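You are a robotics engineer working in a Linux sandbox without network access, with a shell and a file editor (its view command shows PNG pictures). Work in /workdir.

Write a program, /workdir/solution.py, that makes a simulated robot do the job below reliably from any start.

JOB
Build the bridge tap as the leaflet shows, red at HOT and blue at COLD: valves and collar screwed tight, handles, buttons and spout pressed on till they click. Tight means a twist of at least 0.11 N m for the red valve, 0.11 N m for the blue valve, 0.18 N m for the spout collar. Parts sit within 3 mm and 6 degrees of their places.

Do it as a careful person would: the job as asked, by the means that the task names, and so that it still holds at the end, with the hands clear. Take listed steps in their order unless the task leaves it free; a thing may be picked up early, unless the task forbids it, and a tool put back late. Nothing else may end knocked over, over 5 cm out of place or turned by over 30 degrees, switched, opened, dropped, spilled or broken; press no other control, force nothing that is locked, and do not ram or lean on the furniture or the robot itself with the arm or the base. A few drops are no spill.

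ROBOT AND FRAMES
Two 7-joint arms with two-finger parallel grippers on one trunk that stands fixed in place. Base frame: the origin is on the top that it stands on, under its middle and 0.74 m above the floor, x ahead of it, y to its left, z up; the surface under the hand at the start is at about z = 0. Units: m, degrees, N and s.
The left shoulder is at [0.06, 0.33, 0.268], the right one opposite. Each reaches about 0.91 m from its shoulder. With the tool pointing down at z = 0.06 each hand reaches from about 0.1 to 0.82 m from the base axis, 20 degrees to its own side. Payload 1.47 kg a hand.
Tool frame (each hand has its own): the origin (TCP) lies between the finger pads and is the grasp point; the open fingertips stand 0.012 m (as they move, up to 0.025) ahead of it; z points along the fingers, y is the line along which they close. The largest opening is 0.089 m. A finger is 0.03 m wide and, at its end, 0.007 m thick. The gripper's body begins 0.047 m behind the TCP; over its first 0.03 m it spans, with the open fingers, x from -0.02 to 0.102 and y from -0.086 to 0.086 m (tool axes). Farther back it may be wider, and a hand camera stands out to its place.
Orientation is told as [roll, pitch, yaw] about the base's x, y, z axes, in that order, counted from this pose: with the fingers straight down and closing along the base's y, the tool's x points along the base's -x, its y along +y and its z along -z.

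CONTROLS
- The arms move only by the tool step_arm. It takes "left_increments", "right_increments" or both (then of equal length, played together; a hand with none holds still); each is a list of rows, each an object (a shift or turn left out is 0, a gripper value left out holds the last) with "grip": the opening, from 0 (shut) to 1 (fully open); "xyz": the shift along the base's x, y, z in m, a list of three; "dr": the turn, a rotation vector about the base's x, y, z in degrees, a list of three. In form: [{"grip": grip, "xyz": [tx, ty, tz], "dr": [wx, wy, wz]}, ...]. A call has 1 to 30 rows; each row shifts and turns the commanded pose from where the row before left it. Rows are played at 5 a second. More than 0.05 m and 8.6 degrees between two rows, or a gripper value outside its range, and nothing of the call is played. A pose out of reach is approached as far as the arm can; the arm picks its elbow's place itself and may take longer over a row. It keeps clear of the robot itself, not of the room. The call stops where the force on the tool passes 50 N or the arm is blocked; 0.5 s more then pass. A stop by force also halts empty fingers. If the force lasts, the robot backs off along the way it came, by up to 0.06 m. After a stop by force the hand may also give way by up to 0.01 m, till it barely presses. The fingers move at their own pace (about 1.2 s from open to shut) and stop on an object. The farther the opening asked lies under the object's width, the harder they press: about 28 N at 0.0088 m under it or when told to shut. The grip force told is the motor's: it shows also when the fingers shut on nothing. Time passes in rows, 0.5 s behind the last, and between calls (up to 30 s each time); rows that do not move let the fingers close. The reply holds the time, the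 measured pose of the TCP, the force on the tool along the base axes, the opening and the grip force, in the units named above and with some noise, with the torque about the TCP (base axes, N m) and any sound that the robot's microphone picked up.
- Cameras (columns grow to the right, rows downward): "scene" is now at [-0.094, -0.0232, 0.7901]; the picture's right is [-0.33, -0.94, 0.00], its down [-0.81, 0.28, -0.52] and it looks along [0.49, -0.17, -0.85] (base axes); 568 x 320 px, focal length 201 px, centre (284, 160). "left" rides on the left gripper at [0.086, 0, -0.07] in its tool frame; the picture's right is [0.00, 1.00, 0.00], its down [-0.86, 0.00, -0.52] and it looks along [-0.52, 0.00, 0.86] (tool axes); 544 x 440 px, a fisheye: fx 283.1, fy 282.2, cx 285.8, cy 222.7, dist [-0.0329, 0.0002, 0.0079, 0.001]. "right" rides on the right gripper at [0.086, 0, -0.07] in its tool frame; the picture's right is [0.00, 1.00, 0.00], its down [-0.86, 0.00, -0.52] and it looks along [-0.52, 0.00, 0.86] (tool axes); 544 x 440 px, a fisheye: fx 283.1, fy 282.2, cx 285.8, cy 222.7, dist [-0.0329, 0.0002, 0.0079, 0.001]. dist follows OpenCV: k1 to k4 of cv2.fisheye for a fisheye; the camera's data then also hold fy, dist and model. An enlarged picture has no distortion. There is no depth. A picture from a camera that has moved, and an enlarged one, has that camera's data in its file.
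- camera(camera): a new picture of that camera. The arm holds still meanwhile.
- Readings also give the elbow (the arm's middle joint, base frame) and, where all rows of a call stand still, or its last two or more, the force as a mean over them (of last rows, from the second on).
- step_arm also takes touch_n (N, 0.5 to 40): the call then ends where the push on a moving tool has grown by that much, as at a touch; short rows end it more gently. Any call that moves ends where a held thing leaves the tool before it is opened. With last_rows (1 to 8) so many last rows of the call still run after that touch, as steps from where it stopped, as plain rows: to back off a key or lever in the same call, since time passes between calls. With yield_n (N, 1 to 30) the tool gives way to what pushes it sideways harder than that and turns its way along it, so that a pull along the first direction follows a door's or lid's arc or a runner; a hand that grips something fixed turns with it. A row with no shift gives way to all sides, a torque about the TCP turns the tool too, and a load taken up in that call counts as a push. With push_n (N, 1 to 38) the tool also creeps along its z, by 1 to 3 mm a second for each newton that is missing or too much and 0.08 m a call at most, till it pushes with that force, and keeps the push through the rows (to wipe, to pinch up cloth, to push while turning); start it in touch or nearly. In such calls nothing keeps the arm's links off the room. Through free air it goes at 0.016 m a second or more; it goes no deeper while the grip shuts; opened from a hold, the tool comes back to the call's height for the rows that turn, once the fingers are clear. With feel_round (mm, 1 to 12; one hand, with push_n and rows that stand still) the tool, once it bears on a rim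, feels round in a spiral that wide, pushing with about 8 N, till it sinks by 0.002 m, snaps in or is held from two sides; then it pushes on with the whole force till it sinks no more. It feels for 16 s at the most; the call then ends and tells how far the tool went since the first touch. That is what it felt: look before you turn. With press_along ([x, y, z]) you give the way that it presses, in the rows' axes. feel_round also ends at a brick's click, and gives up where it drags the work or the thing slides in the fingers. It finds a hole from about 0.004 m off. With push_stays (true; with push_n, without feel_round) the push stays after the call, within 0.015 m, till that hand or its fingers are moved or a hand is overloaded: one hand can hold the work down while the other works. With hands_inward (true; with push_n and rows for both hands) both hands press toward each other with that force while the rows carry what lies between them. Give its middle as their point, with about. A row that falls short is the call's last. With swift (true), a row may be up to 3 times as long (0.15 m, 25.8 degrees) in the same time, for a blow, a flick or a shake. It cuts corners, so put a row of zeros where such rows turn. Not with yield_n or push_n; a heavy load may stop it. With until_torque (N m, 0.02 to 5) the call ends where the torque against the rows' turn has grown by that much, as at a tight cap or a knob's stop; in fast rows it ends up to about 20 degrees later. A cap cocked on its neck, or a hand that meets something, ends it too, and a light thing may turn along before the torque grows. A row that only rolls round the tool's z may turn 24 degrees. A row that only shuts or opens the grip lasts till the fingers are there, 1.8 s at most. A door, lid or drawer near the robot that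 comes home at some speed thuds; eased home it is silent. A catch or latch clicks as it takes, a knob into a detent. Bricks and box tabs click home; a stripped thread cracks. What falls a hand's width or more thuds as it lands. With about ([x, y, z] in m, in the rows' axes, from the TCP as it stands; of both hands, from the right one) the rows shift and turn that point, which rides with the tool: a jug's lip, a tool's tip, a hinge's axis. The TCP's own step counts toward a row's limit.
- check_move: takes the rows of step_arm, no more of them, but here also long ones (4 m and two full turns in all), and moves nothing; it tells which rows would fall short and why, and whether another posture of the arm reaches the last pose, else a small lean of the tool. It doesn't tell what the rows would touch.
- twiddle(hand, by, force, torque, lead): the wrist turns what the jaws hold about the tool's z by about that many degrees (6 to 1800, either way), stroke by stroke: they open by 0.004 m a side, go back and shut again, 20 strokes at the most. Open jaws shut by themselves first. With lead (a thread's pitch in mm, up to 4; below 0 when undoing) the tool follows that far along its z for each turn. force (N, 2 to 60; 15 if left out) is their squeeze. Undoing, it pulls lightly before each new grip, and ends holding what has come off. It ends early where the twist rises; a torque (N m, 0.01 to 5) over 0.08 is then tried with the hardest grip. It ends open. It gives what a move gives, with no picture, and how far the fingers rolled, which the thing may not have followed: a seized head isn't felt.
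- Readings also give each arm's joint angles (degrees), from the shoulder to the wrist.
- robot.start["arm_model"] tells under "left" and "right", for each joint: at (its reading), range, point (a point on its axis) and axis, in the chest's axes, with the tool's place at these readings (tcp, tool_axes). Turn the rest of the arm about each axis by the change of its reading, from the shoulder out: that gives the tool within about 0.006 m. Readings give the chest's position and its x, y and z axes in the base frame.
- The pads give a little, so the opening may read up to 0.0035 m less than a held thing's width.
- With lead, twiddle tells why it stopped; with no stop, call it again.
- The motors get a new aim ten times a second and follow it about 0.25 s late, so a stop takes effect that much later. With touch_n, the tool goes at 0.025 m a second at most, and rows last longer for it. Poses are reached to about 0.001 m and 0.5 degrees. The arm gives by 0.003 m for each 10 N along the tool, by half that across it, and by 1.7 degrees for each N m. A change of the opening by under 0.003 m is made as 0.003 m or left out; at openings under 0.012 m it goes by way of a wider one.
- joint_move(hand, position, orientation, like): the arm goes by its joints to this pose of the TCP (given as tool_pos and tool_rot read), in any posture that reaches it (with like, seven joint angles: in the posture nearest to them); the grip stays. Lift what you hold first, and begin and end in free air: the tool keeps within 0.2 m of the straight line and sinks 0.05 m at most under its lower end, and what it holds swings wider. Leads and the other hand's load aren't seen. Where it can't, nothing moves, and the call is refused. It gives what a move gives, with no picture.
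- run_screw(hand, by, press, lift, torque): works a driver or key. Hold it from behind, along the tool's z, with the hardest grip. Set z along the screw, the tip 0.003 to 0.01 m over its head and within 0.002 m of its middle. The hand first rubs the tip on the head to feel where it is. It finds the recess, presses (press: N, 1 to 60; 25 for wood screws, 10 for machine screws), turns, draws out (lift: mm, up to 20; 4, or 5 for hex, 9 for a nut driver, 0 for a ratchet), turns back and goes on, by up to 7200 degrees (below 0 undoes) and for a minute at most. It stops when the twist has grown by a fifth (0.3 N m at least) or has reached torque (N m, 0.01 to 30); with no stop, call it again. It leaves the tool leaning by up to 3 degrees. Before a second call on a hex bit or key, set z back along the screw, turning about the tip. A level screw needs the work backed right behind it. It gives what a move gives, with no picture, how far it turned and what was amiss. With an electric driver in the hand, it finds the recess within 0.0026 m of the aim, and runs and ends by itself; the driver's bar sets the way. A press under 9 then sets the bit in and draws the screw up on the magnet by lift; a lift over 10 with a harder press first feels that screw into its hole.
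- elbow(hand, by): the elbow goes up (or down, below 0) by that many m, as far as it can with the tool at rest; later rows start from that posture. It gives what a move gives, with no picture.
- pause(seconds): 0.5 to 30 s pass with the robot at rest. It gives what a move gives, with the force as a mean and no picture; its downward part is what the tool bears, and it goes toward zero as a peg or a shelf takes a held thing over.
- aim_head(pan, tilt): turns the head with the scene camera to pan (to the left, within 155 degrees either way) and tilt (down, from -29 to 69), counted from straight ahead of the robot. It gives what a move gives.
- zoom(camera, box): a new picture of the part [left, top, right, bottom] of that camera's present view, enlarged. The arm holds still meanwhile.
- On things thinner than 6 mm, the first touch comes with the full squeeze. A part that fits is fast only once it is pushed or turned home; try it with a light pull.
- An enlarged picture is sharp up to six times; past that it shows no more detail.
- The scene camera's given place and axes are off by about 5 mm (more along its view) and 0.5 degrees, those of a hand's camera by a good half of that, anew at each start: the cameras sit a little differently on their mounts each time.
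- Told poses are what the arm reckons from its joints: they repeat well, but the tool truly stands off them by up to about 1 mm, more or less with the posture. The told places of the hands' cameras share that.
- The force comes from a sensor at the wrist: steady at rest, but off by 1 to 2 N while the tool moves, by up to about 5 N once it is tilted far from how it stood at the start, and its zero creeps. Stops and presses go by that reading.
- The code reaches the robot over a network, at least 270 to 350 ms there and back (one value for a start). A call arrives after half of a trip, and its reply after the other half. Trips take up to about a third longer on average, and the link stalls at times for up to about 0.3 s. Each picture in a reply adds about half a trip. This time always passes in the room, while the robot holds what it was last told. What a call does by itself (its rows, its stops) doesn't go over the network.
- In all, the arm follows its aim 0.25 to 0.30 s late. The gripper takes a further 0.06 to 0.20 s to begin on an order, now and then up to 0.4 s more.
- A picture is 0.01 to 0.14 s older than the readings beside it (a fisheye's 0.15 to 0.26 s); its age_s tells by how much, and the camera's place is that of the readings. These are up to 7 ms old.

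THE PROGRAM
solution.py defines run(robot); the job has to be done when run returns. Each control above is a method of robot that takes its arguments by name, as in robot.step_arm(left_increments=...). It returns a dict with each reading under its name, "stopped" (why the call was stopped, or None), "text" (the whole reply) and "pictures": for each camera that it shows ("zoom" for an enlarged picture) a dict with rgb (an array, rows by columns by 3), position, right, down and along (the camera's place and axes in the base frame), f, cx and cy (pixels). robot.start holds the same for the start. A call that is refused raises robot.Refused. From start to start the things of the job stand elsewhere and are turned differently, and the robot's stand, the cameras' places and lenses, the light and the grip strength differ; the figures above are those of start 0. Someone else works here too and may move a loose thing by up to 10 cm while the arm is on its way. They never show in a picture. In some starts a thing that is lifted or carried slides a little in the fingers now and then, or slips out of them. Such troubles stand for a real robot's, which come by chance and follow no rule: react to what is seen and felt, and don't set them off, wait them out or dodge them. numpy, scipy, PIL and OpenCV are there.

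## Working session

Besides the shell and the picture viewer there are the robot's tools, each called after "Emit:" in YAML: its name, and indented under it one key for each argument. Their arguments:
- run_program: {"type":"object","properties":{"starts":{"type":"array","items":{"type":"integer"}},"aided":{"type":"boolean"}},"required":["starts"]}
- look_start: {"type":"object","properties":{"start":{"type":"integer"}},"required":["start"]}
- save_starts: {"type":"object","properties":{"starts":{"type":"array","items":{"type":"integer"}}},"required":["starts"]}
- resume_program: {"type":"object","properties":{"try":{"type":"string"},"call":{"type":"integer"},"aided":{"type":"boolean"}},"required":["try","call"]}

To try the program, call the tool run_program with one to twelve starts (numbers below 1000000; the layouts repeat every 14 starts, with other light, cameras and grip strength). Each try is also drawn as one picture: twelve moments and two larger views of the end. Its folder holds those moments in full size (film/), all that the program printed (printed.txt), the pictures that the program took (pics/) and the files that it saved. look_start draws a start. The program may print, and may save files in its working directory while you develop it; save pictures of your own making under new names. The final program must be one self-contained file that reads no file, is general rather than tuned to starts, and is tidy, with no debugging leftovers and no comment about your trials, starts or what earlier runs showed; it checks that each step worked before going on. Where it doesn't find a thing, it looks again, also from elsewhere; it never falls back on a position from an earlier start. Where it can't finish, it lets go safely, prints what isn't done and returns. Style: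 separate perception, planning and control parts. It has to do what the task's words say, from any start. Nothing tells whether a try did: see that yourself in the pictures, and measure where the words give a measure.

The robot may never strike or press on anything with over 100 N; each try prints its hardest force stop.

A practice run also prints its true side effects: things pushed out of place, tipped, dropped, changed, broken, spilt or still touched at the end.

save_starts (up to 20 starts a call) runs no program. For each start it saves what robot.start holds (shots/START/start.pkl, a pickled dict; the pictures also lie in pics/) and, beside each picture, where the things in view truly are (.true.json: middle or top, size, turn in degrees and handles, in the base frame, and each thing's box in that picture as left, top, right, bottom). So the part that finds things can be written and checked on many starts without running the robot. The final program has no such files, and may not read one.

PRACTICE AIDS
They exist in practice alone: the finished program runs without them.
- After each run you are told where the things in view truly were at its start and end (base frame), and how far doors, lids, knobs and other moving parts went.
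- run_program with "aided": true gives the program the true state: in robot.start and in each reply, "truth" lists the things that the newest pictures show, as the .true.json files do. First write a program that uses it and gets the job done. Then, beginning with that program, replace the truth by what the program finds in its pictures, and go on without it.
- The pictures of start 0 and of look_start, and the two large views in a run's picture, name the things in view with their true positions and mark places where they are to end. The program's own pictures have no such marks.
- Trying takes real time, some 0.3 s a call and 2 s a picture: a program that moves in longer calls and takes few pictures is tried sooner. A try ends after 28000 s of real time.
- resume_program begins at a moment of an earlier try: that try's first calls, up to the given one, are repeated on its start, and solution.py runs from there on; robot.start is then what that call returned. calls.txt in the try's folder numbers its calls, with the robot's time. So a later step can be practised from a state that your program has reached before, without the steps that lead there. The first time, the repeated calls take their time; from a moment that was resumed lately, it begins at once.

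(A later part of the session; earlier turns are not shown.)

```bash
cd /workdir; cat src/j_job.py
```

```text
# ======================================================================
# THE JOB
# ======================================================================

ATTEMPTS = 9
PLAY, LEAST_PLAY = 0.012, 0.007
CLEAR = 0.035
# Where a part is aimed, one try after another: mm off its seat along the line of sight and across it.
AIMS = ((0, 0), (0, 0), (-1.4, 0), (1.4, 0), (0, 1.2), (0, -1.2))


def matched(kind, T, model):
    """The pose model, turned about its axis as near to T as the look of a thing of this kind allows."""
    off = heading((model[:3, :3].T @ T[:3, :3])[:, 0])
    return model @ turned(UP, off - wrap(off, kind.period) if kind.period > 60 else off)


class Porter:
    """Picks parts up, carries them and puts them down on the table."""

    def __init__(self, crew):
        self.crew, self.world, self.hands = crew, crew.world, crew.hands
        self.feet = np.array([np.zeros(3)] + [hand.arm.shoulder * (1, 1, 0) for hand in self.hands])

    def obstacles(self, girth, without=None):
        """What stands on the table, with the robot's feet as posts of some radius."""
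        things = [thing for thing in self.world.things if thing is not without]
        return Obstacles(blocks_of(things) + [(pose(foot), (0, 0, 0.3), girth) for foot in self.feet])

    def spots(self, avoid):
        return free_spots(self.world.table, self.obstacles(0.13), self.world.tap.place[:3, 3], self.feet, avoid)

    def transfers(self, thing, holds, goal_sets, rise, fine):
        """The ways in which the hands can take a thing to the first set of goals that is within their reach."""
        for goals in goal_sets:
            found = []
            for hand, hold in itertools.product(self.hands, holds):
                gap = hold.width + (LEAST_PLAY if fine else PLAY)
                spaces = self.crew.space(hand, gap), self.crew.space(hand, gap, None, finger_cover(hold.least), thing)
                found.append((hand, plan_transfer(*spaces, hand.joints, thing, hold, goals, rise, fine)))
            if any(transfer.hold for _, transfer in found):
                return found
        return []

    def found_again(self, hand, thing):
        """A thing as the hand above it sees it, or None."""
        view = hand.look(thing.middle, max(0.07, thing.kind.shape.radius))
        found = [seen for seen in self.world.update(view) if seen.kind is thing.kind]
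        seen = min(found, key=lambda seen: apart(seen.middle, thing.middle), default=None)
        if seen is None or apart(seen.middle, thing.middle) > (0.05 if seen.trust > 1 else 0.012):
            self.crew.wonder_about(thing.middle)
            return None
        return seen

    def as_planned(self, hand, seen, thing, transfer):
        """Whether a thing that is seen anew can still be taken as was planned."""
        if np.linalg.norm(seen.middle - thing.middle) > 0.012 or angle(seen.place[:3, 2], thing.place[:3, 2]) > 15:
            return False
        seen.place = matched(seen.kind, thing.place, seen.place)
        return self.crew.space(hand, transfer.gap).hand_clearance((seen.place @ transfer.grasp)[None])[0] > -0.0012

    def pick(self, hand, thing, transfer):
        """Takes a thing up."""
        tool, hold = thing.place @ transfer.grasp, transfer.hold
        hand.glide(backed(tool))
        hand.creep(tool)
        hand.grip(0)
        if not hold.fits(hand.gap):
            hand.grip(transfer.gap)
            raise Trouble(f"the {thing.kind.name} did not come between the fingers as it should")
        self.world.forget(thing)
        place = inverse(hand.tool) @ thing.place
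        line = apply(place, hold.line)
        place[1, 3] -= np.average(line[:, 1], weights=np.exp(-np.linalg.norm(line[:, ::2], axis=1) / 0.02))
        hand.load = Thing(thing.kind, place)
        way = thing.place[:3, 2] if thing.place[2, 2] > 0.8 else UP
        hand.glide(shifted(hand.target, way * HOVER), 0.012)
        self.look_at_load(hand)

    def look_at_load(self, hand, view=None):
        """Finds how a part sits in the fingers now; true if it was made out."""
        held = hand.held
        view = view or hand.look(apply(held.place, UP * 0.02) if held.kind is SPOUT else held.middle, 0.045)
        tool = view.screens[0][1]
        thing, share = in_fingers(view, Thing(held.kind, tool @ hand.load.place), tool)
        if share > 0.5:
            hand.load = Thing(held.kind, inverse(tool) @ thing.place)
        return share > 0.5

    def carry(self, hand, goals, rise, gap, graces=(0, 0.002, 0.004)):
        """Takes a held part to above one of the goals, or to above one that is higher by a grace; gives it."""
        space = self.crew.space(hand, gap, load=finger_cover(hand.gap))
        for grace in graces:
            lifted = pose(UP * grace) @ goals
            goal, posture, _ = plan_placing(space, hand.joints, inverse(hand.load.place), lifted, rise)
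            if goal is not None:
                self.crew.send(hand, posture)
                return goal
        raise NoWay(f"the {hand.load.kind.name} cannot be set down as it is held")

    def put_down(self, hand, goals, gap, graces=(0, 0.002, 0.004)):
        goal = self.carry(hand, goals, HOVER, gap, graces)
        known = self.look_at_load(hand)
        tool = goal @ inverse(hand.load.place)
        hand.glide(raised(tool, 0.02), 0.02 if known else 0.005, touch_n=3)
        hand.glide(raised(tool, -0.006), 0.003, touch_n=2.5)
        thing = hand.let_go(gap)
        self.world.loose.append(Thing(thing.kind, thing.place, 1.0))
        if thing.place[2, 2] < 0.95 or not known:
            self.world.fallen.add(thing.kind)

    def drag(self, thing):
        """Draws a thing that cannot be gripped clear of its neighbours, with the shut fingertips on its top."""
        top, shifts = plan_drag(thing, self.obstacles(0.07, thing), self.world.table)
        for shift in shifts:
            tools = [from_above(pose(top + off * shift, spin(UP, turn)), 0.001, 0)
                     for off in (0, 0.12) for turn in range(0, 360, 30)]
            with contextlib.suppress(NoWay):
                hand, chain = self.crew.visit([[raised(T, HOVER), T, shifted(T, shift)] for T in tools], 0, thing)
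                seen = self.found_again(hand, thing)
                if seen and apart(seen.middle, thing.middle) < 0.012:
                    tool = shifted(chain[1], seen.middle - thing.middle)
                    hand.glide(raised(tool, 0.012))
                    hand.glide(raised(tool, -0.006), 0.002, touch_n=4)
                    hand.glide(shifted(hand.target, shift), 0.003, touch_n=15)
                    hand.glide(raised(hand.target, HOVER), 0.01)
                    seen.place = shifted(seen.place, shift)
                    self.world.fallen.add(thing.kind)
                return
        raise NoWay(f"the {thing.kind.name} cannot be reached")

    def recover(self):
        """Gets the hands free and clear of things, and sets down what they still hold."""
        for hand in self.hands:
            for _ in range(3):
                with contextlib.suppress(Trouble):
                    self.free(hand)
                    break

    def free(self, hand):
        load, hand.load = hand.load, None
        hand.play([{}] * 5)
        if load and hand.empty:
            self.world.fallen.add(load.kind)
            self.crew.wonder_about(hand.tool[:3, 3])
        elif load:
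            hand.load = load
        elif hand.reading("grasp_force") > 5 and not hand.empty:
            hand.grip(hand.gap + LEAST_PLAY)
        if self.crew.space(hand, hand.gap).hand_clearance(hand.tool[None])[0] < 0.02:
            hand.glide(raised(hand.tool, HOVER) if hand.load else backed(hand.tool), 0.005, touch_n=15)
        if hand.load:
            self.unload(hand)

    def unload(self, hand):
        """Puts a held part down: in a pose that it can keep, or else as it hangs when the tool points down."""
        self.look_at_load(hand)
        kind, spots, gap = hand.load.kind, self.spots(np.zeros(3)), hand.gap + PLAY
        for goals in list(put_downs(kind, spots))[:2]:
            with contextlib.suppress(NoWay):
                return self.put_down(hand, goals, gap)
        hanging = poses_at(kind.shape, spots, [TOOL_DOWN @ hand.load.place[:3, :3]])
        self.put_down(hand, hanging, gap, (0, 0.004, 0.01, 0.02))


class Step:
    """One step of the leaflet: a part is fetched, set on its seat and made fast.

    screwed is how far the part was turned, and setbacks what has come of each way to fetch it,
    so that another is tried.
    """

    def __init__(self, porter, seat):
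        self.porter, self.crew, self.world = porter, porter.crew, porter.world
        self.seat, self.kind, self.clicks = seat, seat.kind, porter.crew.link.clicks
        self.tight, self.screwed, self.setbacks = False, 0.0, collections.Counter()

    @property
    def mounted(self):
        return self.world.mounted.get(self.seat)

    @property
    def fast(self):
        return self.tight or self.seat.clicks and self.crew.link.clicks > self.clicks

    def do(self):
        """Does the step, and tries again where something goes wrong."""
        for attempt in range(ATTEMPTS):
            try:
                if attempt:
                    self.review()
                if not self.mounted:
                    self.bring(attempt)
                if self.seat.pitch and not self.fast:
                    self.screw()
                if self.seat.clicks and not self.fast:
                    self.press()
                return
            except Trouble as trouble:
                last = trouble
                self.porter.recover()
        raise last

    # ---- Fetching ----

    def bring(self, attempt):
        """Fetches the part and sets it on its seat; if it cannot go there at once, it is first moved elsewhere."""
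        porter, seen = self.porter, None
        for _ in range(8):
            thing, seen = seen or self.crew.locate(self.kind, attempt), None
            hand, transfer, direct = self.choose(thing)
            if hand is None:
                porter.drag(thing)
                continue
            self.setbacks[hand, direct] += 0.7
            self.crew.send(hand, transfer.posture, transfer.gap)
            seen = porter.found_again(hand, thing)
            if seen and porter.as_planned(hand, seen, thing, transfer):
                porter.pick(hand, seen, transfer)
                if direct:
                    return self.insert(hand, transfer)
                porter.put_down(hand, transfer.goals, transfer.gap)
                self.setbacks.update({(either, False): 2 for either in porter.hands})
                seen = None
        raise Trouble(f"the {self.kind.name} could not be picked up")

    def choose(self, thing):
        """The hand and the transfer for a thing, and whether it goes to its seat or to a free spot; or Nones."""
        porter, seat, kind, best, least = self.porter, self.seat, self.kind, (None, None, None), np.inf
        for fine, direct in itertools.product((False, True), (True, False)):
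            extra = {hand: 1.5 * fine + 2.2 * (not direct) + self.setbacks[hand, direct] for hand in porter.hands}
            if least < min(extra.values()) + 1.3:
                continue
            if direct:
                goals = alike(kind, self.world.seat_pose(seat, seat.carried - OVERSHOOT))
                found = porter.transfers(thing, kind.holds[:1], [goals], seat.mouth + CLEAR - seat.carried, fine)
            else:
                found = porter.transfers(thing, kind.holds, put_downs(kind, porter.spots(thing.middle)), HOVER, fine)
            for hand, transfer in found:
                if transfer.cost + extra[hand] < least:
                    best, least = (hand, transfer, direct), transfer.cost + extra[hand]
        return best

    # ---- Setting in ----

    def aim(self, hand, offset):
        """Lines the held part up just above its seat, or an offset from there; gives how much higher the seat seems."""
        seat, world = self.seat, self.world
        for _ in range(4):
            mouth = world.seat_pose(seat, seat.mouth)[:3, 3]
            view = hand.look((hand.held.place[:3, 3] + mouth) / 2 + UP * 0.006, 0.055)
            if not self.porter.look_at_load(hand, view) and not self.porter.look_at_load(hand):
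                raise Trouble(f"the {self.kind.name} was not made out in the fingers")
            rise, share = world.align(view, seat, [hand.held.screen])
            if share <= 0.4:
                raise Trouble("the tap was not made out")
            goal = matched(self.kind, hand.held.place, world.seat_pose(seat, seat.mouth + rise + 0.012))
            goal = shifted(goal, spin(UP, heading(mouth - view.eye)) @ np.r_[offset, 0] * MM)
            step = difference(goal, hand.held.place)
            hand.glide(goal @ inverse(hand.load.place), 0.01)
            if np.linalg.norm(step[:3]) < 0.003 and np.linalg.norm(step[3:]) < np.radians(3):
                break
        return rise

    def insert(self, hand, transfer):
        """Sets the held part on its seat, and presses it home if it clicks and is held firmly enough."""
        seat, pressing = self.seat, self.seat.clicks and transfer.hold.firm
        self.porter.carry(hand, transfer.goals, seat.mouth + CLEAR - seat.carried, transfer.gap)
        hand.creep(raised(hand.target, -0.012))
        for offset in AIMS:
            rise = self.aim(hand, offset)
            zero, height = hand.force, hand.target[2, 3]
            if hand.lower(hand.held.place[2, 3] - rise - seat.carried) and (not pressing or hand.press(zero)):
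                break
            hand.relieve()
            hand.glide(raised(hand.target, height - hand.target[2, 3]), 0.005)
        else:
            raise Trouble(f"the {seat.name} did not go in")
        if seat.carried > seat.rest + 0.002:
            hand.glide(raised(hand.target, seat.rest - seat.carried), 0.002, touch_n=2.5)
        hand.let_go(transfer.gap)
        self.check(hand)

    # ---- Checking ----

    def see(self, hand):
        """The part on the seat as a hand sees it from where it is, or None.

        If it sits right, it counts as mounted from then on.
        """
        world, seat, kind = self.world, self.seat, self.kind
        height = seat.home if self.fast else max(seat.home, seat.rest - self.screwed / 360 * seat.pitch)
        world.mounted.pop(seat, None)
        place = world.seat_pose(seat, height)
        view = hand.look(apply(place, UP * 0.015), 0.06)
        rise, _ = world.align(view, seat, [(kind.shape, place)])
        thing = world.on_seat(view, seat, rise) or (Thing(kind, place) if self.fast else None)
        if thing and seat.home - 0.003 < thing.place[2, 3] < height + 0.003 and angle(thing.place[:3, 2], UP) < 6:
            world.mounted[seat] = Thing(kind, matched(kind, thing.place, world.seat_pose(seat, height)))
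        return thing

    def check(self, hand):
        """Makes sure that the part sits right."""
        thing = self.see(hand)
        if not self.mounted:
            raise Trouble(f"the {self.seat.name} " + ("does not sit right" if thing else "is not on its seat"))

    def hover(self, place, height, turns, gap):
        """Takes a hand to above a height over a pose, turned by one of these angles; gives it and the tool's pose."""
        tools = [from_above(place @ turned(UP, turn), height, 0) for turn in turns]
        hand, chain = self.crew.visit([[raised(T, HOVER), T] for T in tools], gap)
        return hand, chain[1]

    def review(self):
        """After trouble: looks at the seat anew, and lifts a part that is askew there and sets it in again."""
        place, first = self.world.seat_pose(self.seat, self.seat.mouth), self.crew.rng.uniform(0, 360)
        thing = self.see(self.hover(place, self.kind.height + 0.005, first + np.arange(0, 360, 90), 0.05)[0])
        if self.mounted:
            return
        if thing is None:
            self.screwed = 0.0
            self.world.fallen.add(self.kind)
        elif self.fast or self.screwed > 180:
            self.world.mounted[self.seat] = thing
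        else:
            self.reset(thing)

    def reset(self, thing):
        """Lifts a part that is askew on its seat and sets it in again, or else puts it down on the table."""
        thing.trust = 1.0
        self.world.loose.append(thing)
        try:
            hand, transfer, direct = self.choose(thing)
            if hand is None:
                raise NoWay(f"the {self.seat.name} is askew and cannot be gripped")
            self.crew.send(hand, transfer.posture, transfer.gap)
            self.porter.pick(hand, thing, transfer)
        finally:
            self.world.forget(thing)
        if direct:
            self.insert(hand, transfer)
        else:
            self.porter.put_down(hand, transfer.goals, transfer.gap)

    # ---- Making fast ----

    def grips(self):
        """The tool poses from which the part on its seat can be turned."""
        height, step = (0.0225, 60) if self.kind.period else (0.01, 20)
        return np.array([from_above(self.mounted.place @ turned(UP, turn), height, self.kind.holds[0].least)
                         for turn in range(0, 360, step)])

    def screw(self):
        """Screws the part tight, stroke by stroke."""
        crew, gap = self.crew, self.kind.holds[0].width + 0.009
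        plans = [(hand, *plan_strokes(crew.space(hand, gap), hand.joints, self.grips())) for hand in crew.hands]
        hand, _, posture, stroke = min(plans, key=lambda plan: plan[1])
        if posture is None:
            raise NoWay(f"the {self.seat.name} cannot be reached for turning")
        crew.send(hand, posture, gap)
        self.check(hand)
        grip = max(self.grips(), key=lambda T: T[:3, 0] @ hand.tool[:3, 0])
        if not self.kind.period:
            grip = pose(grip[:3, 3], axes_from(-UP, hand.tool[:3, 0]))
        hand.glide(raised(grip, 0.035))
        hand.creep(grip)
        while not self.tight:
            went = self.stroke(hand, stroke)
            hand.grip(gap)
            if not self.tight:
                hand.turn(-went, 0, 24)
        hand.glide(raised(hand.target, HOVER), 0.01)
        self.check(hand)

    def stroke(self, hand, stroke):
        """Grips the part and turns it through a stroke or till it is tight: briskly at first, by feel near the end."""
        seat, zero, went, before = self.seat, hand.reading("moment")[2], 0.0, self.screwed
        thread = (seat.rest - seat.home) / seat.pitch * 360
        if before > thread + 400:
            self.screwed = 0.0
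            raise Trouble(f"the {seat.name} does not get tight")
        hand.grip(0)
        if not self.kind.holds[0].fits(hand.gap):
            raise Trouble(f"the {seat.name} was not gripped as it should be")
        twist, easy = 0.0, 4
        while went < stroke - 2.5 and not self.tight:
            free = min(stroke, thread - 60 - before) - went
            if free > 15 and easy >= 4:
                went, easy = went + hand.turn(free, seat.pitch, 20, until_torque=0.1), 0
            else:
                step = 5 if twist < 0.05 else 3 if twist < seat.tight else 1.2
                went += hand.turn(min(stroke - went, step), seat.pitch, 20)
                twist = hand.reading("moment")[2] - zero
                easy = easy + 1 if twist < 0.05 else 0
            self.screwed, self.tight = before + went, twist > 2.4 * seat.tight
        return went

    def press(self):
        """Presses the part home with the shut fingertips."""
        planned = self.mounted.place
        summit = planned @ pose((0.05 if self.kind is SPOUT else 0, 0, 0))
        hand, tool = self.hover(summit, self.kind.height + 0.003, range(0, 360, 30), 0)
        self.check(hand)
        tool, zero = shifted(tool, self.mounted.place[:3, 3] - planned[:3, 3]), hand.force
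        hand.glide(raised(tool, 0.005))
        hand.glide(raised(tool, -0.008), 0.003, touch_n=4)
        hand.press(zero)
        hand.glide(raised(tool, HOVER))
        self.check(hand)
        if not self.fast:
            raise Trouble(f"the {self.seat.name} did not click")


def run(robot):
    todo, crew = list(SEATS), None
    try:
        crew = Crew(robot)
        crew.survey()
        while todo:
            Step(Porter(crew), todo[0]).do()
            todo.pop(0)
        print("The tap is built.")
    except Trouble as trouble:
        print(f"Stopped because {trouble}. Not done: {', '.join(seat.name for seat in todo)}.")
    for hand in crew.hands if crew else ():
        with contextlib.suppress(Trouble):
            crew.park(hand)
```

```bash
cd /workdir; cat src/c_vision.py src/d_table.py 
```

```text
# ======================================================================
# PERCEPTION
# ======================================================================

# Each colour as a stretch between two pairs of colour ratios, counted from the table's, and its width.
HUES = {"table": ((0, 0), (0.1, 0.07), 0.08), "copper": ((0.12, -0.015), (0.72, 0.215), 0.09),
        "wood": ((0.22, 0.11), (0.42, 0.2), 0.065), "brass": ((0.15, 0.13), (0.4, 0.36), 0.12),
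        "red": ((0.75, 0), (1.7, 0.13), 0.17), "blue": ((-0.15, -0.24), (-0.8, -0.52), 0.17),
        "white": ((0.02, -0.08), (0.16, 0), 0.08), "paper": ((0.1, -0.04), (0.24, 0.06), 0.075)}


class View:
    """A picture without distortion, with its camera's pose (x right, y down, z along).

    body holds spheres that covered the robot when it was taken, screens the shapes and poses
    of the fingers in front of the camera, and ground the tone that the table has for this camera.
    """

    def __init__(self, picture, camera, body=np.zeros((0, 4)), screens=(), ground=None):
        self.rgb, self.camera, self.body, self.screens = picture["rgb"], camera, body, tuple(screens)
        self.f, self.centre = picture["f"], np.array([picture["cx"], picture["cy"]]) - 0.5
        self.size, self.ground, self.slopes = np.array(self.rgb.shape[1::-1]), ground, {}
        self.mast = [(MAST, np.eye(4))] if len(body) else []

    @property
    def eye(self):
        return self.camera[:3, 3]

    def tones(self):
        """Brightness and two colour ratios, on a log scale so that shade matters little."""
        log = cv2.GaussianBlur(np.log(self.rgb.astype(np.float32) + 24), (0, 0), 0.8)
        r, g, b = np.moveaxis(log, 2, 0)
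        return np.dstack([(r + g + b) / 3 * 0.6, (r - g) * 1.3, (g - b) * 0.7]).astype(np.float32)

    def likeness(self):
        """For each pixel and each of the colours, how much it looks like it: 0 to 1."""
        light, ratios = self.tones[..., 0] - self.ground[0], self.tones[..., 1:] - self.ground[1:]
        maps = {"dark": np.clip(-(light + 0.45) / 0.15, 0, 1)}
        for colour, (start, end, width) in HUES.items():
            off, run = ratios - np.float32(start), np.float32(end) - np.float32(start)
            off -= np.clip(off @ run / (run @ run), 0, 1)[..., None] * run
            maps[colour] = 1 / (1 + ((off[..., 0] ** 2 + off[..., 1] ** 2) / width ** 2) ** 2)
        around = cv2.medianBlur(np.uint8(np.clip(light * 100 + 128, 0, 255)), 2 * min(int(0.035 * self.f / self.eye[2]), 120) + 1)
        bright = np.clip((light - (around.astype(np.float32) - 128) / 100 - 0.03) / 0.07, 0, 1)
        maps["table"] = np.maximum(maps["table"] * (1 - 0.8 * bright), 0.5 * maps["dark"])
        for metal in ("copper", "brass"):
            maps[metal] = np.maximum(maps[metal], 0.9 * bright * maps["white"])
        maps["paper"] = np.maximum(maps["paper"], 0.6 * (1 - maps["table"]))
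        maps["white"] = np.maximum(maps["white"] * (0.6 + 0.4 * bright) * (1 - maps["dark"]), 0.9 * maps["table"])
        return np.dstack([maps[colour].astype(np.float16) for colour in COLOURS])

    def slope(self, blur):
        """The change of the tones along columns and rows over a distance of so many pixels."""
        blur = float(max(1, round(blur)))
        if blur not in self.slopes:
            soft = cv2.GaussianBlur(self.tones, (0, 0), blur)
            self.slopes[blur] = np.stack([np.float16(a * 2.5 * blur) for a in np.gradient(soft, axis=(1, 0))], 2)
        return self.slopes[blur]

    def blind(self):
        """Where the robot's arms and its mast are in the picture."""
        rays = self.rays(np.stack(np.meshgrid(*(np.arange(1.5, n, 4) for n in self.size)), -1))
        mask = np.uint8([blocked(self.eye, self.eye + 3 * row, self.body + (0, 0, 0, 0.003)) for row in rays])
        mask = cv2.resize(mask, tuple(self.size), interpolation=cv2.INTER_NEAREST)
        return silhouette(self, MAST, np.eye(4), mask) > 0

    def sees(self, pixels):
        """Which pixels are in the picture and not on the robot."""
        return self.shows(pixels) & ~self.read(self.blind, pixels)

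    def commonest_tone(self, pixels):
        tones = self.read(self.tones, pixels[::1 + len(pixels) // 1000])
        alike = cdist(tones * (0.1, 1, 1), tones * (0.1, 1, 1)) < 0.05
        return np.median(tones[alike[alike.sum(1).argmax()]], axis=0)

    def project(self, points):
        p = (np.asarray(points) - self.eye) @ self.camera[:3, :3]
        return self.centre + self.f * p[..., :2] / np.maximum(p[..., 2:], 0.005)

    def rays(self, pixels):
        xy = (np.asarray(pixels, float) - self.centre) / self.f
        return unit(np.concatenate([xy, np.ones_like(xy[..., :1])], -1) @ self.camera[:3, :3].T)

    def on_level(self, pixels, z):
        """Where these pixels lie if they are at this height."""
        rays = self.rays(pixels)
        return self.eye + rays * (z - self.eye[2]) / np.minimum(rays[..., 2:], -1e-3)

    def shows(self, pixels):
        column, row = pixels[..., 0], pixels[..., 1]
        return (column > 2) & (row > 2) & (column < self.size[0] - 3) & (row < self.size[1] - 3)

    def scale(self, point):
        """Pixels for each metre at this point."""
        return self.f / max((point - self.eye) @ self.camera[:3, 2], 0.02)

    def read(self, image, pixels):
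        """The values of an image at the nearest pixels."""
        whole = np.clip(pixels + 0.5, 0, self.size - 1).astype(int)
        values = image[whole[..., 1], whole[..., 0]]
        return np.float32(values) if image.dtype == np.float16 else values

    def sample(self, image, pixels):
        """The values of an image between pixels."""
        pixels = pixels.astype(np.float32)
        return cv2.remap(image, pixels[..., 0], pixels[..., 1], cv2.INTER_LINEAR,
                         borderMode=cv2.BORDER_REPLICATE)


def blocked(eye, points, spheres):
    """Which points one of the spheres hides from an eye."""
    spheres = spheres[np.linalg.norm(spheres[:, :3] - eye, axis=1) > spheres[:, 3] + 0.012]
    towards, radii, sight = np.float32(spheres[:, :3] - eye), np.float32(spheres[:, 3]), np.float32(points - eye)
    along = np.float32(unit(sight)) @ towards.T
    nearest = np.clip(along, 0, np.linalg.norm(sight, axis=-1, keepdims=True))
    return ((towards ** 2).sum(1) + nearest * (nearest - 2 * along) < radii ** 2).any(-1)


def stitched(views):
    """One view made of several that were taken from one place, with their exposures evened out."""
    first = views[0]
    corners = np.vstack([first.project(view.eye + view.rays([(3, 3), view.size - 4])) for view in views])
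    low = np.sort(corners, 0)[len(corners) // 4 - 1]
    size = tuple((np.sort(corners, 0)[-len(corners) // 4] - low).astype(int))
    whole, filled = np.zeros(size[::-1] + (3,), np.float32), np.zeros(size[::-1], bool)
    for view in views:
        ratio = first.f / view.f
        warp = np.c_[np.eye(2) * ratio, first.centre - low - ratio * view.centre]
        part = cv2.warpAffine(view.rgb.astype(np.float32) + 1, warp, size, borderValue=(np.nan,) * 3)
        here = np.isfinite(part).all(2)
        if (here & filled).any():
            part *= np.median(whole[here & filled] / part[here & filled], axis=0)
        whole[here & ~filled] = part[here & ~filled]
        filled |= here
    cx, cy = first.centre - low + 0.5
    return View({"rgb": whole, "f": first.f, "cx": cx, "cy": cy}, first.camera, first.body, first.screens, first.ground)


def silhouette(view, shape, T, canvas=None, colour=None):
    """Marks the pixels that a shape covers, or its pieces of one colour."""
    canvas = np.zeros(view.rgb.shape[:2], np.uint8) if canvas is None else canvas
    for lump in (apply(T, lump) for lump, its in shape.lumps if colour in (None, its)):
        depth = (lump - view.eye) @ view.camera[:3, 2] - 0.01
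        ahead = depth > 0
        if not ahead.any() or np.linalg.norm(lump.mean(0) - view.eye) < np.ptp(lump, axis=0).min() / 2:
            continue
        share = (depth[ahead, None] / (depth[ahead, None] - depth[~ahead]))[..., None]
        cuts = lump[ahead, None] * (1 - share) + lump[~ahead] * share
        corners = view.project(np.vstack([lump[ahead], cuts.reshape(-1, 3)]))
        cv2.fillConvexPoly(canvas, cv2.convexHull((corners * 8).astype(np.int32)), 1, shift=3)
    return canvas


def unhidden(view, points, screens):
    """Which points the view shows, with neither the robot nor one of these shapes before them."""
    index = np.flatnonzero(view.shows(view.project(points)))
    index = index[~blocked(view.eye, points[index], view.body)]
    for shape, place in (*screens, *view.screens, *view.mast):
        into = inverse(place)
        index = index[~shape.hides(apply(into, points[index]), apply(into, view.eye))]
    return index


class Trace:
    """The edges that a shape at a pose makes in a view, kept in a frame that can then be moved."""

    def __init__(self, view, shape, T, screens=(), frame=None, most=300):
        sight = apply(inverse(T), view.eye) - shape.points
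        left, right = (shape.left * sight).sum(1) > 0, (shape.right * sight).sum(1) > 0
        index = np.flatnonzero((left != right) | (shape.sharp & left))
        index = index[view.shows(view.project(apply(T, shape.points[index])))]
        index = index[::1 + len(index) // (2 * most)]
        index = index[unhidden(view, apply(T, shape.points[index]), ((shape, T), *screens))]
        local = np.eye(4) if frame is None else inverse(frame) @ T
        self.view, self.scale = view, view.scale(apply(T, shape.middle))
        self.points, self.tangents = apply(local, shape.points[index]), shape.tangents[index] @ local[:3, :3].T

    def __len__(self):
        return len(self.points)

    def keep(self, chosen):
        self.points, self.tangents = self.points[chosen], self.tangents[chosen]
        return self

    def pixels(self, T):
        return self.view.project(apply(T, self.points))

    def drawn(self, T):
        """The pixels of the edges and their normals there, for one pose of the frame or for many."""
        pixels = self.pixels(T)
        along = unit(self.view.project(apply(T, self.points + self.tangents * 1e-4)) - pixels)
        return pixels, along[..., ::-1] * (-1, 1)

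    def support(self, T, blur):
        """How well the picture's edges, blurred by a length, bear out each point: 0 to 1."""
        pixels, normals = self.drawn(T)
        slope = self.view.read(self.view.slope(blur * self.scale), pixels)
        across = (slope[..., 0, :] * normals[..., :1] + slope[..., 1, :] * normals[..., 1:]) ** 2
        along = (slope[..., 0, :] * normals[..., 1:] - slope[..., 1, :] * normals[..., :1]) ** 2
        return across.sum(-1) / (across.sum(-1) + 4 * along.sum(-1) + 0.01)

    def nearest_edges(self, T, reach):
        """For each point the offset (pixels) of the likeliest edge within reach, and its weight."""
        pixels, normals = self.drawn(T)
        offsets = np.arange(-np.ceil(reach) - 2, np.ceil(reach) + 3)
        line, along = pixels[:, None] + normals[:, None] * offsets[:, None], normals[:, None, ::-1] * (1, -1)
        tones = sum(self.view.sample(self.view.tones, line + along * s) for s in (-1.2, 0, 1.2)) / 3
        strength = np.linalg.norm(tones[:, 2:] - tones[:, :-2], axis=2)
        before, middle, after = strength[:, :-2], strength[:, 1:-1], strength[:, 2:]
        merit = np.where((middle >= before) & (middle > after), middle / (middle + 0.06), 0)
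        best = (merit * np.exp(-0.7 * (offsets[2:-2] / reach) ** 2)).argmax(1)
        a, b, c, merit = (values[np.arange(len(best)), best] for values in (before, middle, after, merit))
        fraction = np.clip(0.5 * (a - c) / np.minimum(a - 2 * b + c, -1e-9), -0.5, 0.5)
        return offsets[2:-2][best] + fraction, np.where(b > 0.018, merit, 0)


def best_supported(traces, poses, blur, penalties=0.0):
    """The one of many poses at which the traces lie best on edges."""
    batches = np.array_split(np.asarray(poses), 1 + len(poses) // 500)
    sums = [sum(trace.support(batch, blur).sum(1) for trace in traces) for batch in batches]
    return poses[(np.concatenate(sums) - penalties).argmax()]


def fit(traces, place, count, reaches):
    """Moves the traces' frame till they lie on edges; gives its pose and the share of points that do.

    place turns count numbers into a pose; each number is expected to stay within about 1.
    """
    traces, numbers, share = [trace for trace in traces if len(trace)], np.zeros(count), 0.0
    for reach in reaches if traces else ():
        T, rows = place(numbers), []
        moved = [place(numbers + step) for step in np.eye(count) * 0.01]
        for trace in traces:
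            span = max(2.0, reach * trace.scale)
            pixels, normals = trace.drawn(T)
            slopes = ((trace.pixels(np.array(moved)) - pixels) * normals).sum(2).T / 0.01
            rows.append((*trace.nearest_edges(T, span), slopes, np.full(len(trace), span / 3)))
        offsets, merits, J, spread = (np.concatenate(column) for column in zip(*rows))
        step = np.zeros(count)
        for _ in range(6):
            weights = merits / (1 + ((offsets - J @ step) / spread) ** 2) ** 2 / (4 * spread) ** 2
            step = np.linalg.solve(J.T * weights @ J + np.eye(count), J.T * weights @ offsets - numbers)
        numbers = numbers + step
        share = float(np.mean((np.abs(offsets - J @ step) < 1.5 * spread) & (merits > 0.3)))
    return place(numbers), share


def freed(T, shifts=(), turns=(), about=(0, 0, 0)):
    """A place function for fit: T may shift along vectors and turn by rotation vectors (degrees) about a point."""
    steps = np.array([np.r_[v, 0, 0, 0] for v in shifts] + [np.r_[0, 0, 0, np.radians(v)] for v in turns])
    pivot = pose(about)
    return (lambda numbers: nudged(T @ pivot, numbers @ steps) @ inverse(pivot)), len(steps)


def finger_trace(picture, mount, gap):
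    """The outline of the fingertips against what is behind them, in the tool frame."""
    view, shape = View(picture, mount), fingers_shape(gap)
    trace = Trace(view, shape, np.eye(4), most=600)
    pixels, normals = trace.drawn(np.eye(4))
    covered = view.read(silhouette(view, shape, np.eye(4)), pixels[:, None] + normals[:, None] * [[-2.5], [2.5]])
    return trace.keep((covered[:, 0] != covered[:, 1]) & (trace.points[:, 2] > fingertip(gap) - 0.024))


def true_mount(mount, shots):
    """Where a camera truly sits on its hand, from pictures of the fingers and their openings."""
    traces, axes = [finger_trace(picture, mount, gap) for picture, gap in shots], mount[:3, :3].T
    shifts = np.array(list(itertools.product(range(-8, 9), range(-8, 9), range(-18, 19, 2)))) * MM @ axes
    T = best_supported(traces, np.array([pose(shift) for shift in shifts]), 0.0006)
    T, share = fit(traces, *freed(T, axes * 0.004, axes * 0.25, mount[:3, 3]), (0.003, 0.002, 0.001, 0.0006, 0.0004))
    return inverse(T) @ mount, share
def longest_gain(values):
    """The first and last index of the run of values with the greatest sum."""
    sums = np.r_[0, np.cumsum(values)]
    last = int((sums - np.minimum.accumulate(sums)).argmax())
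    return int(sums[:last + 1].argmin()), max(last - 1, 0)


def find_table(view, feet):
    """The table top: the rectangle that has the colour seen around the robot's mast, and that its feet stand on."""
    axis = np.arange(-1.5, 1.5, 0.01)
    grid = np.stack(np.meshgrid(axis, axis, [0.0], indexing="ij"), -1)[:, :, 0]
    near = view.project(grid[np.hypot(grid[..., 0] - 0.15, grid[..., 1]) < 0.3])
    tone = view.commonest_tone(near[view.sees(near)])
    alike = np.linalg.norm((view.tones - tone) * (0.1, 1, 1), axis=2) < 0.085
    evidence = np.where(view.blind, 0, np.where(alike, 1, -0.7)).astype(np.float32)

    def best_at(yaw):
        pixels = view.project(grid @ spin(UP, yaw).T)
        cells = view.sample(evidence, pixels) * view.shows(pixels) - 0.02
        y0, y1 = 120, 180
        for _ in range(3):
            x0, x1 = longest_gain(cells[:, y0:y1 + 1].sum(1))
            y0, y1 = longest_gain(cells[x0:x1 + 1].sum(0))
        return cells[x0:x1 + 1, y0:y1 + 1].sum(), yaw, axis[[x0, y0]], axis[[x1, y1]]

    yaw = max((best_at(yaw) for yaw in range(-45, 45, 3)), key=lambda found: found[0])[1]
    _, yaw, low, high = max((best_at(yaw + d / 2) for d in range(-5, 6)), key=lambda found: found[0])
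    if (high - low).min() < 0.3:
        raise Trouble("the table was not found")
    feet = (feet @ spin(UP, yaw))[:, :2]
    low, high = np.minimum(low, feet.min(0) - 0.1), np.maximum(high, feet.max(0) + 0.1)
    centre, (depth, width) = spin(UP, yaw) @ np.r_[(low + high) / 2, 0], high - low + 0.01
    if depth > width:
        yaw, depth, width = yaw + 90, width, depth
    return Table(pose(centre, spin(UP, yaw if level(yaw) @ centre > 0 else yaw + 180)), depth, width)
```

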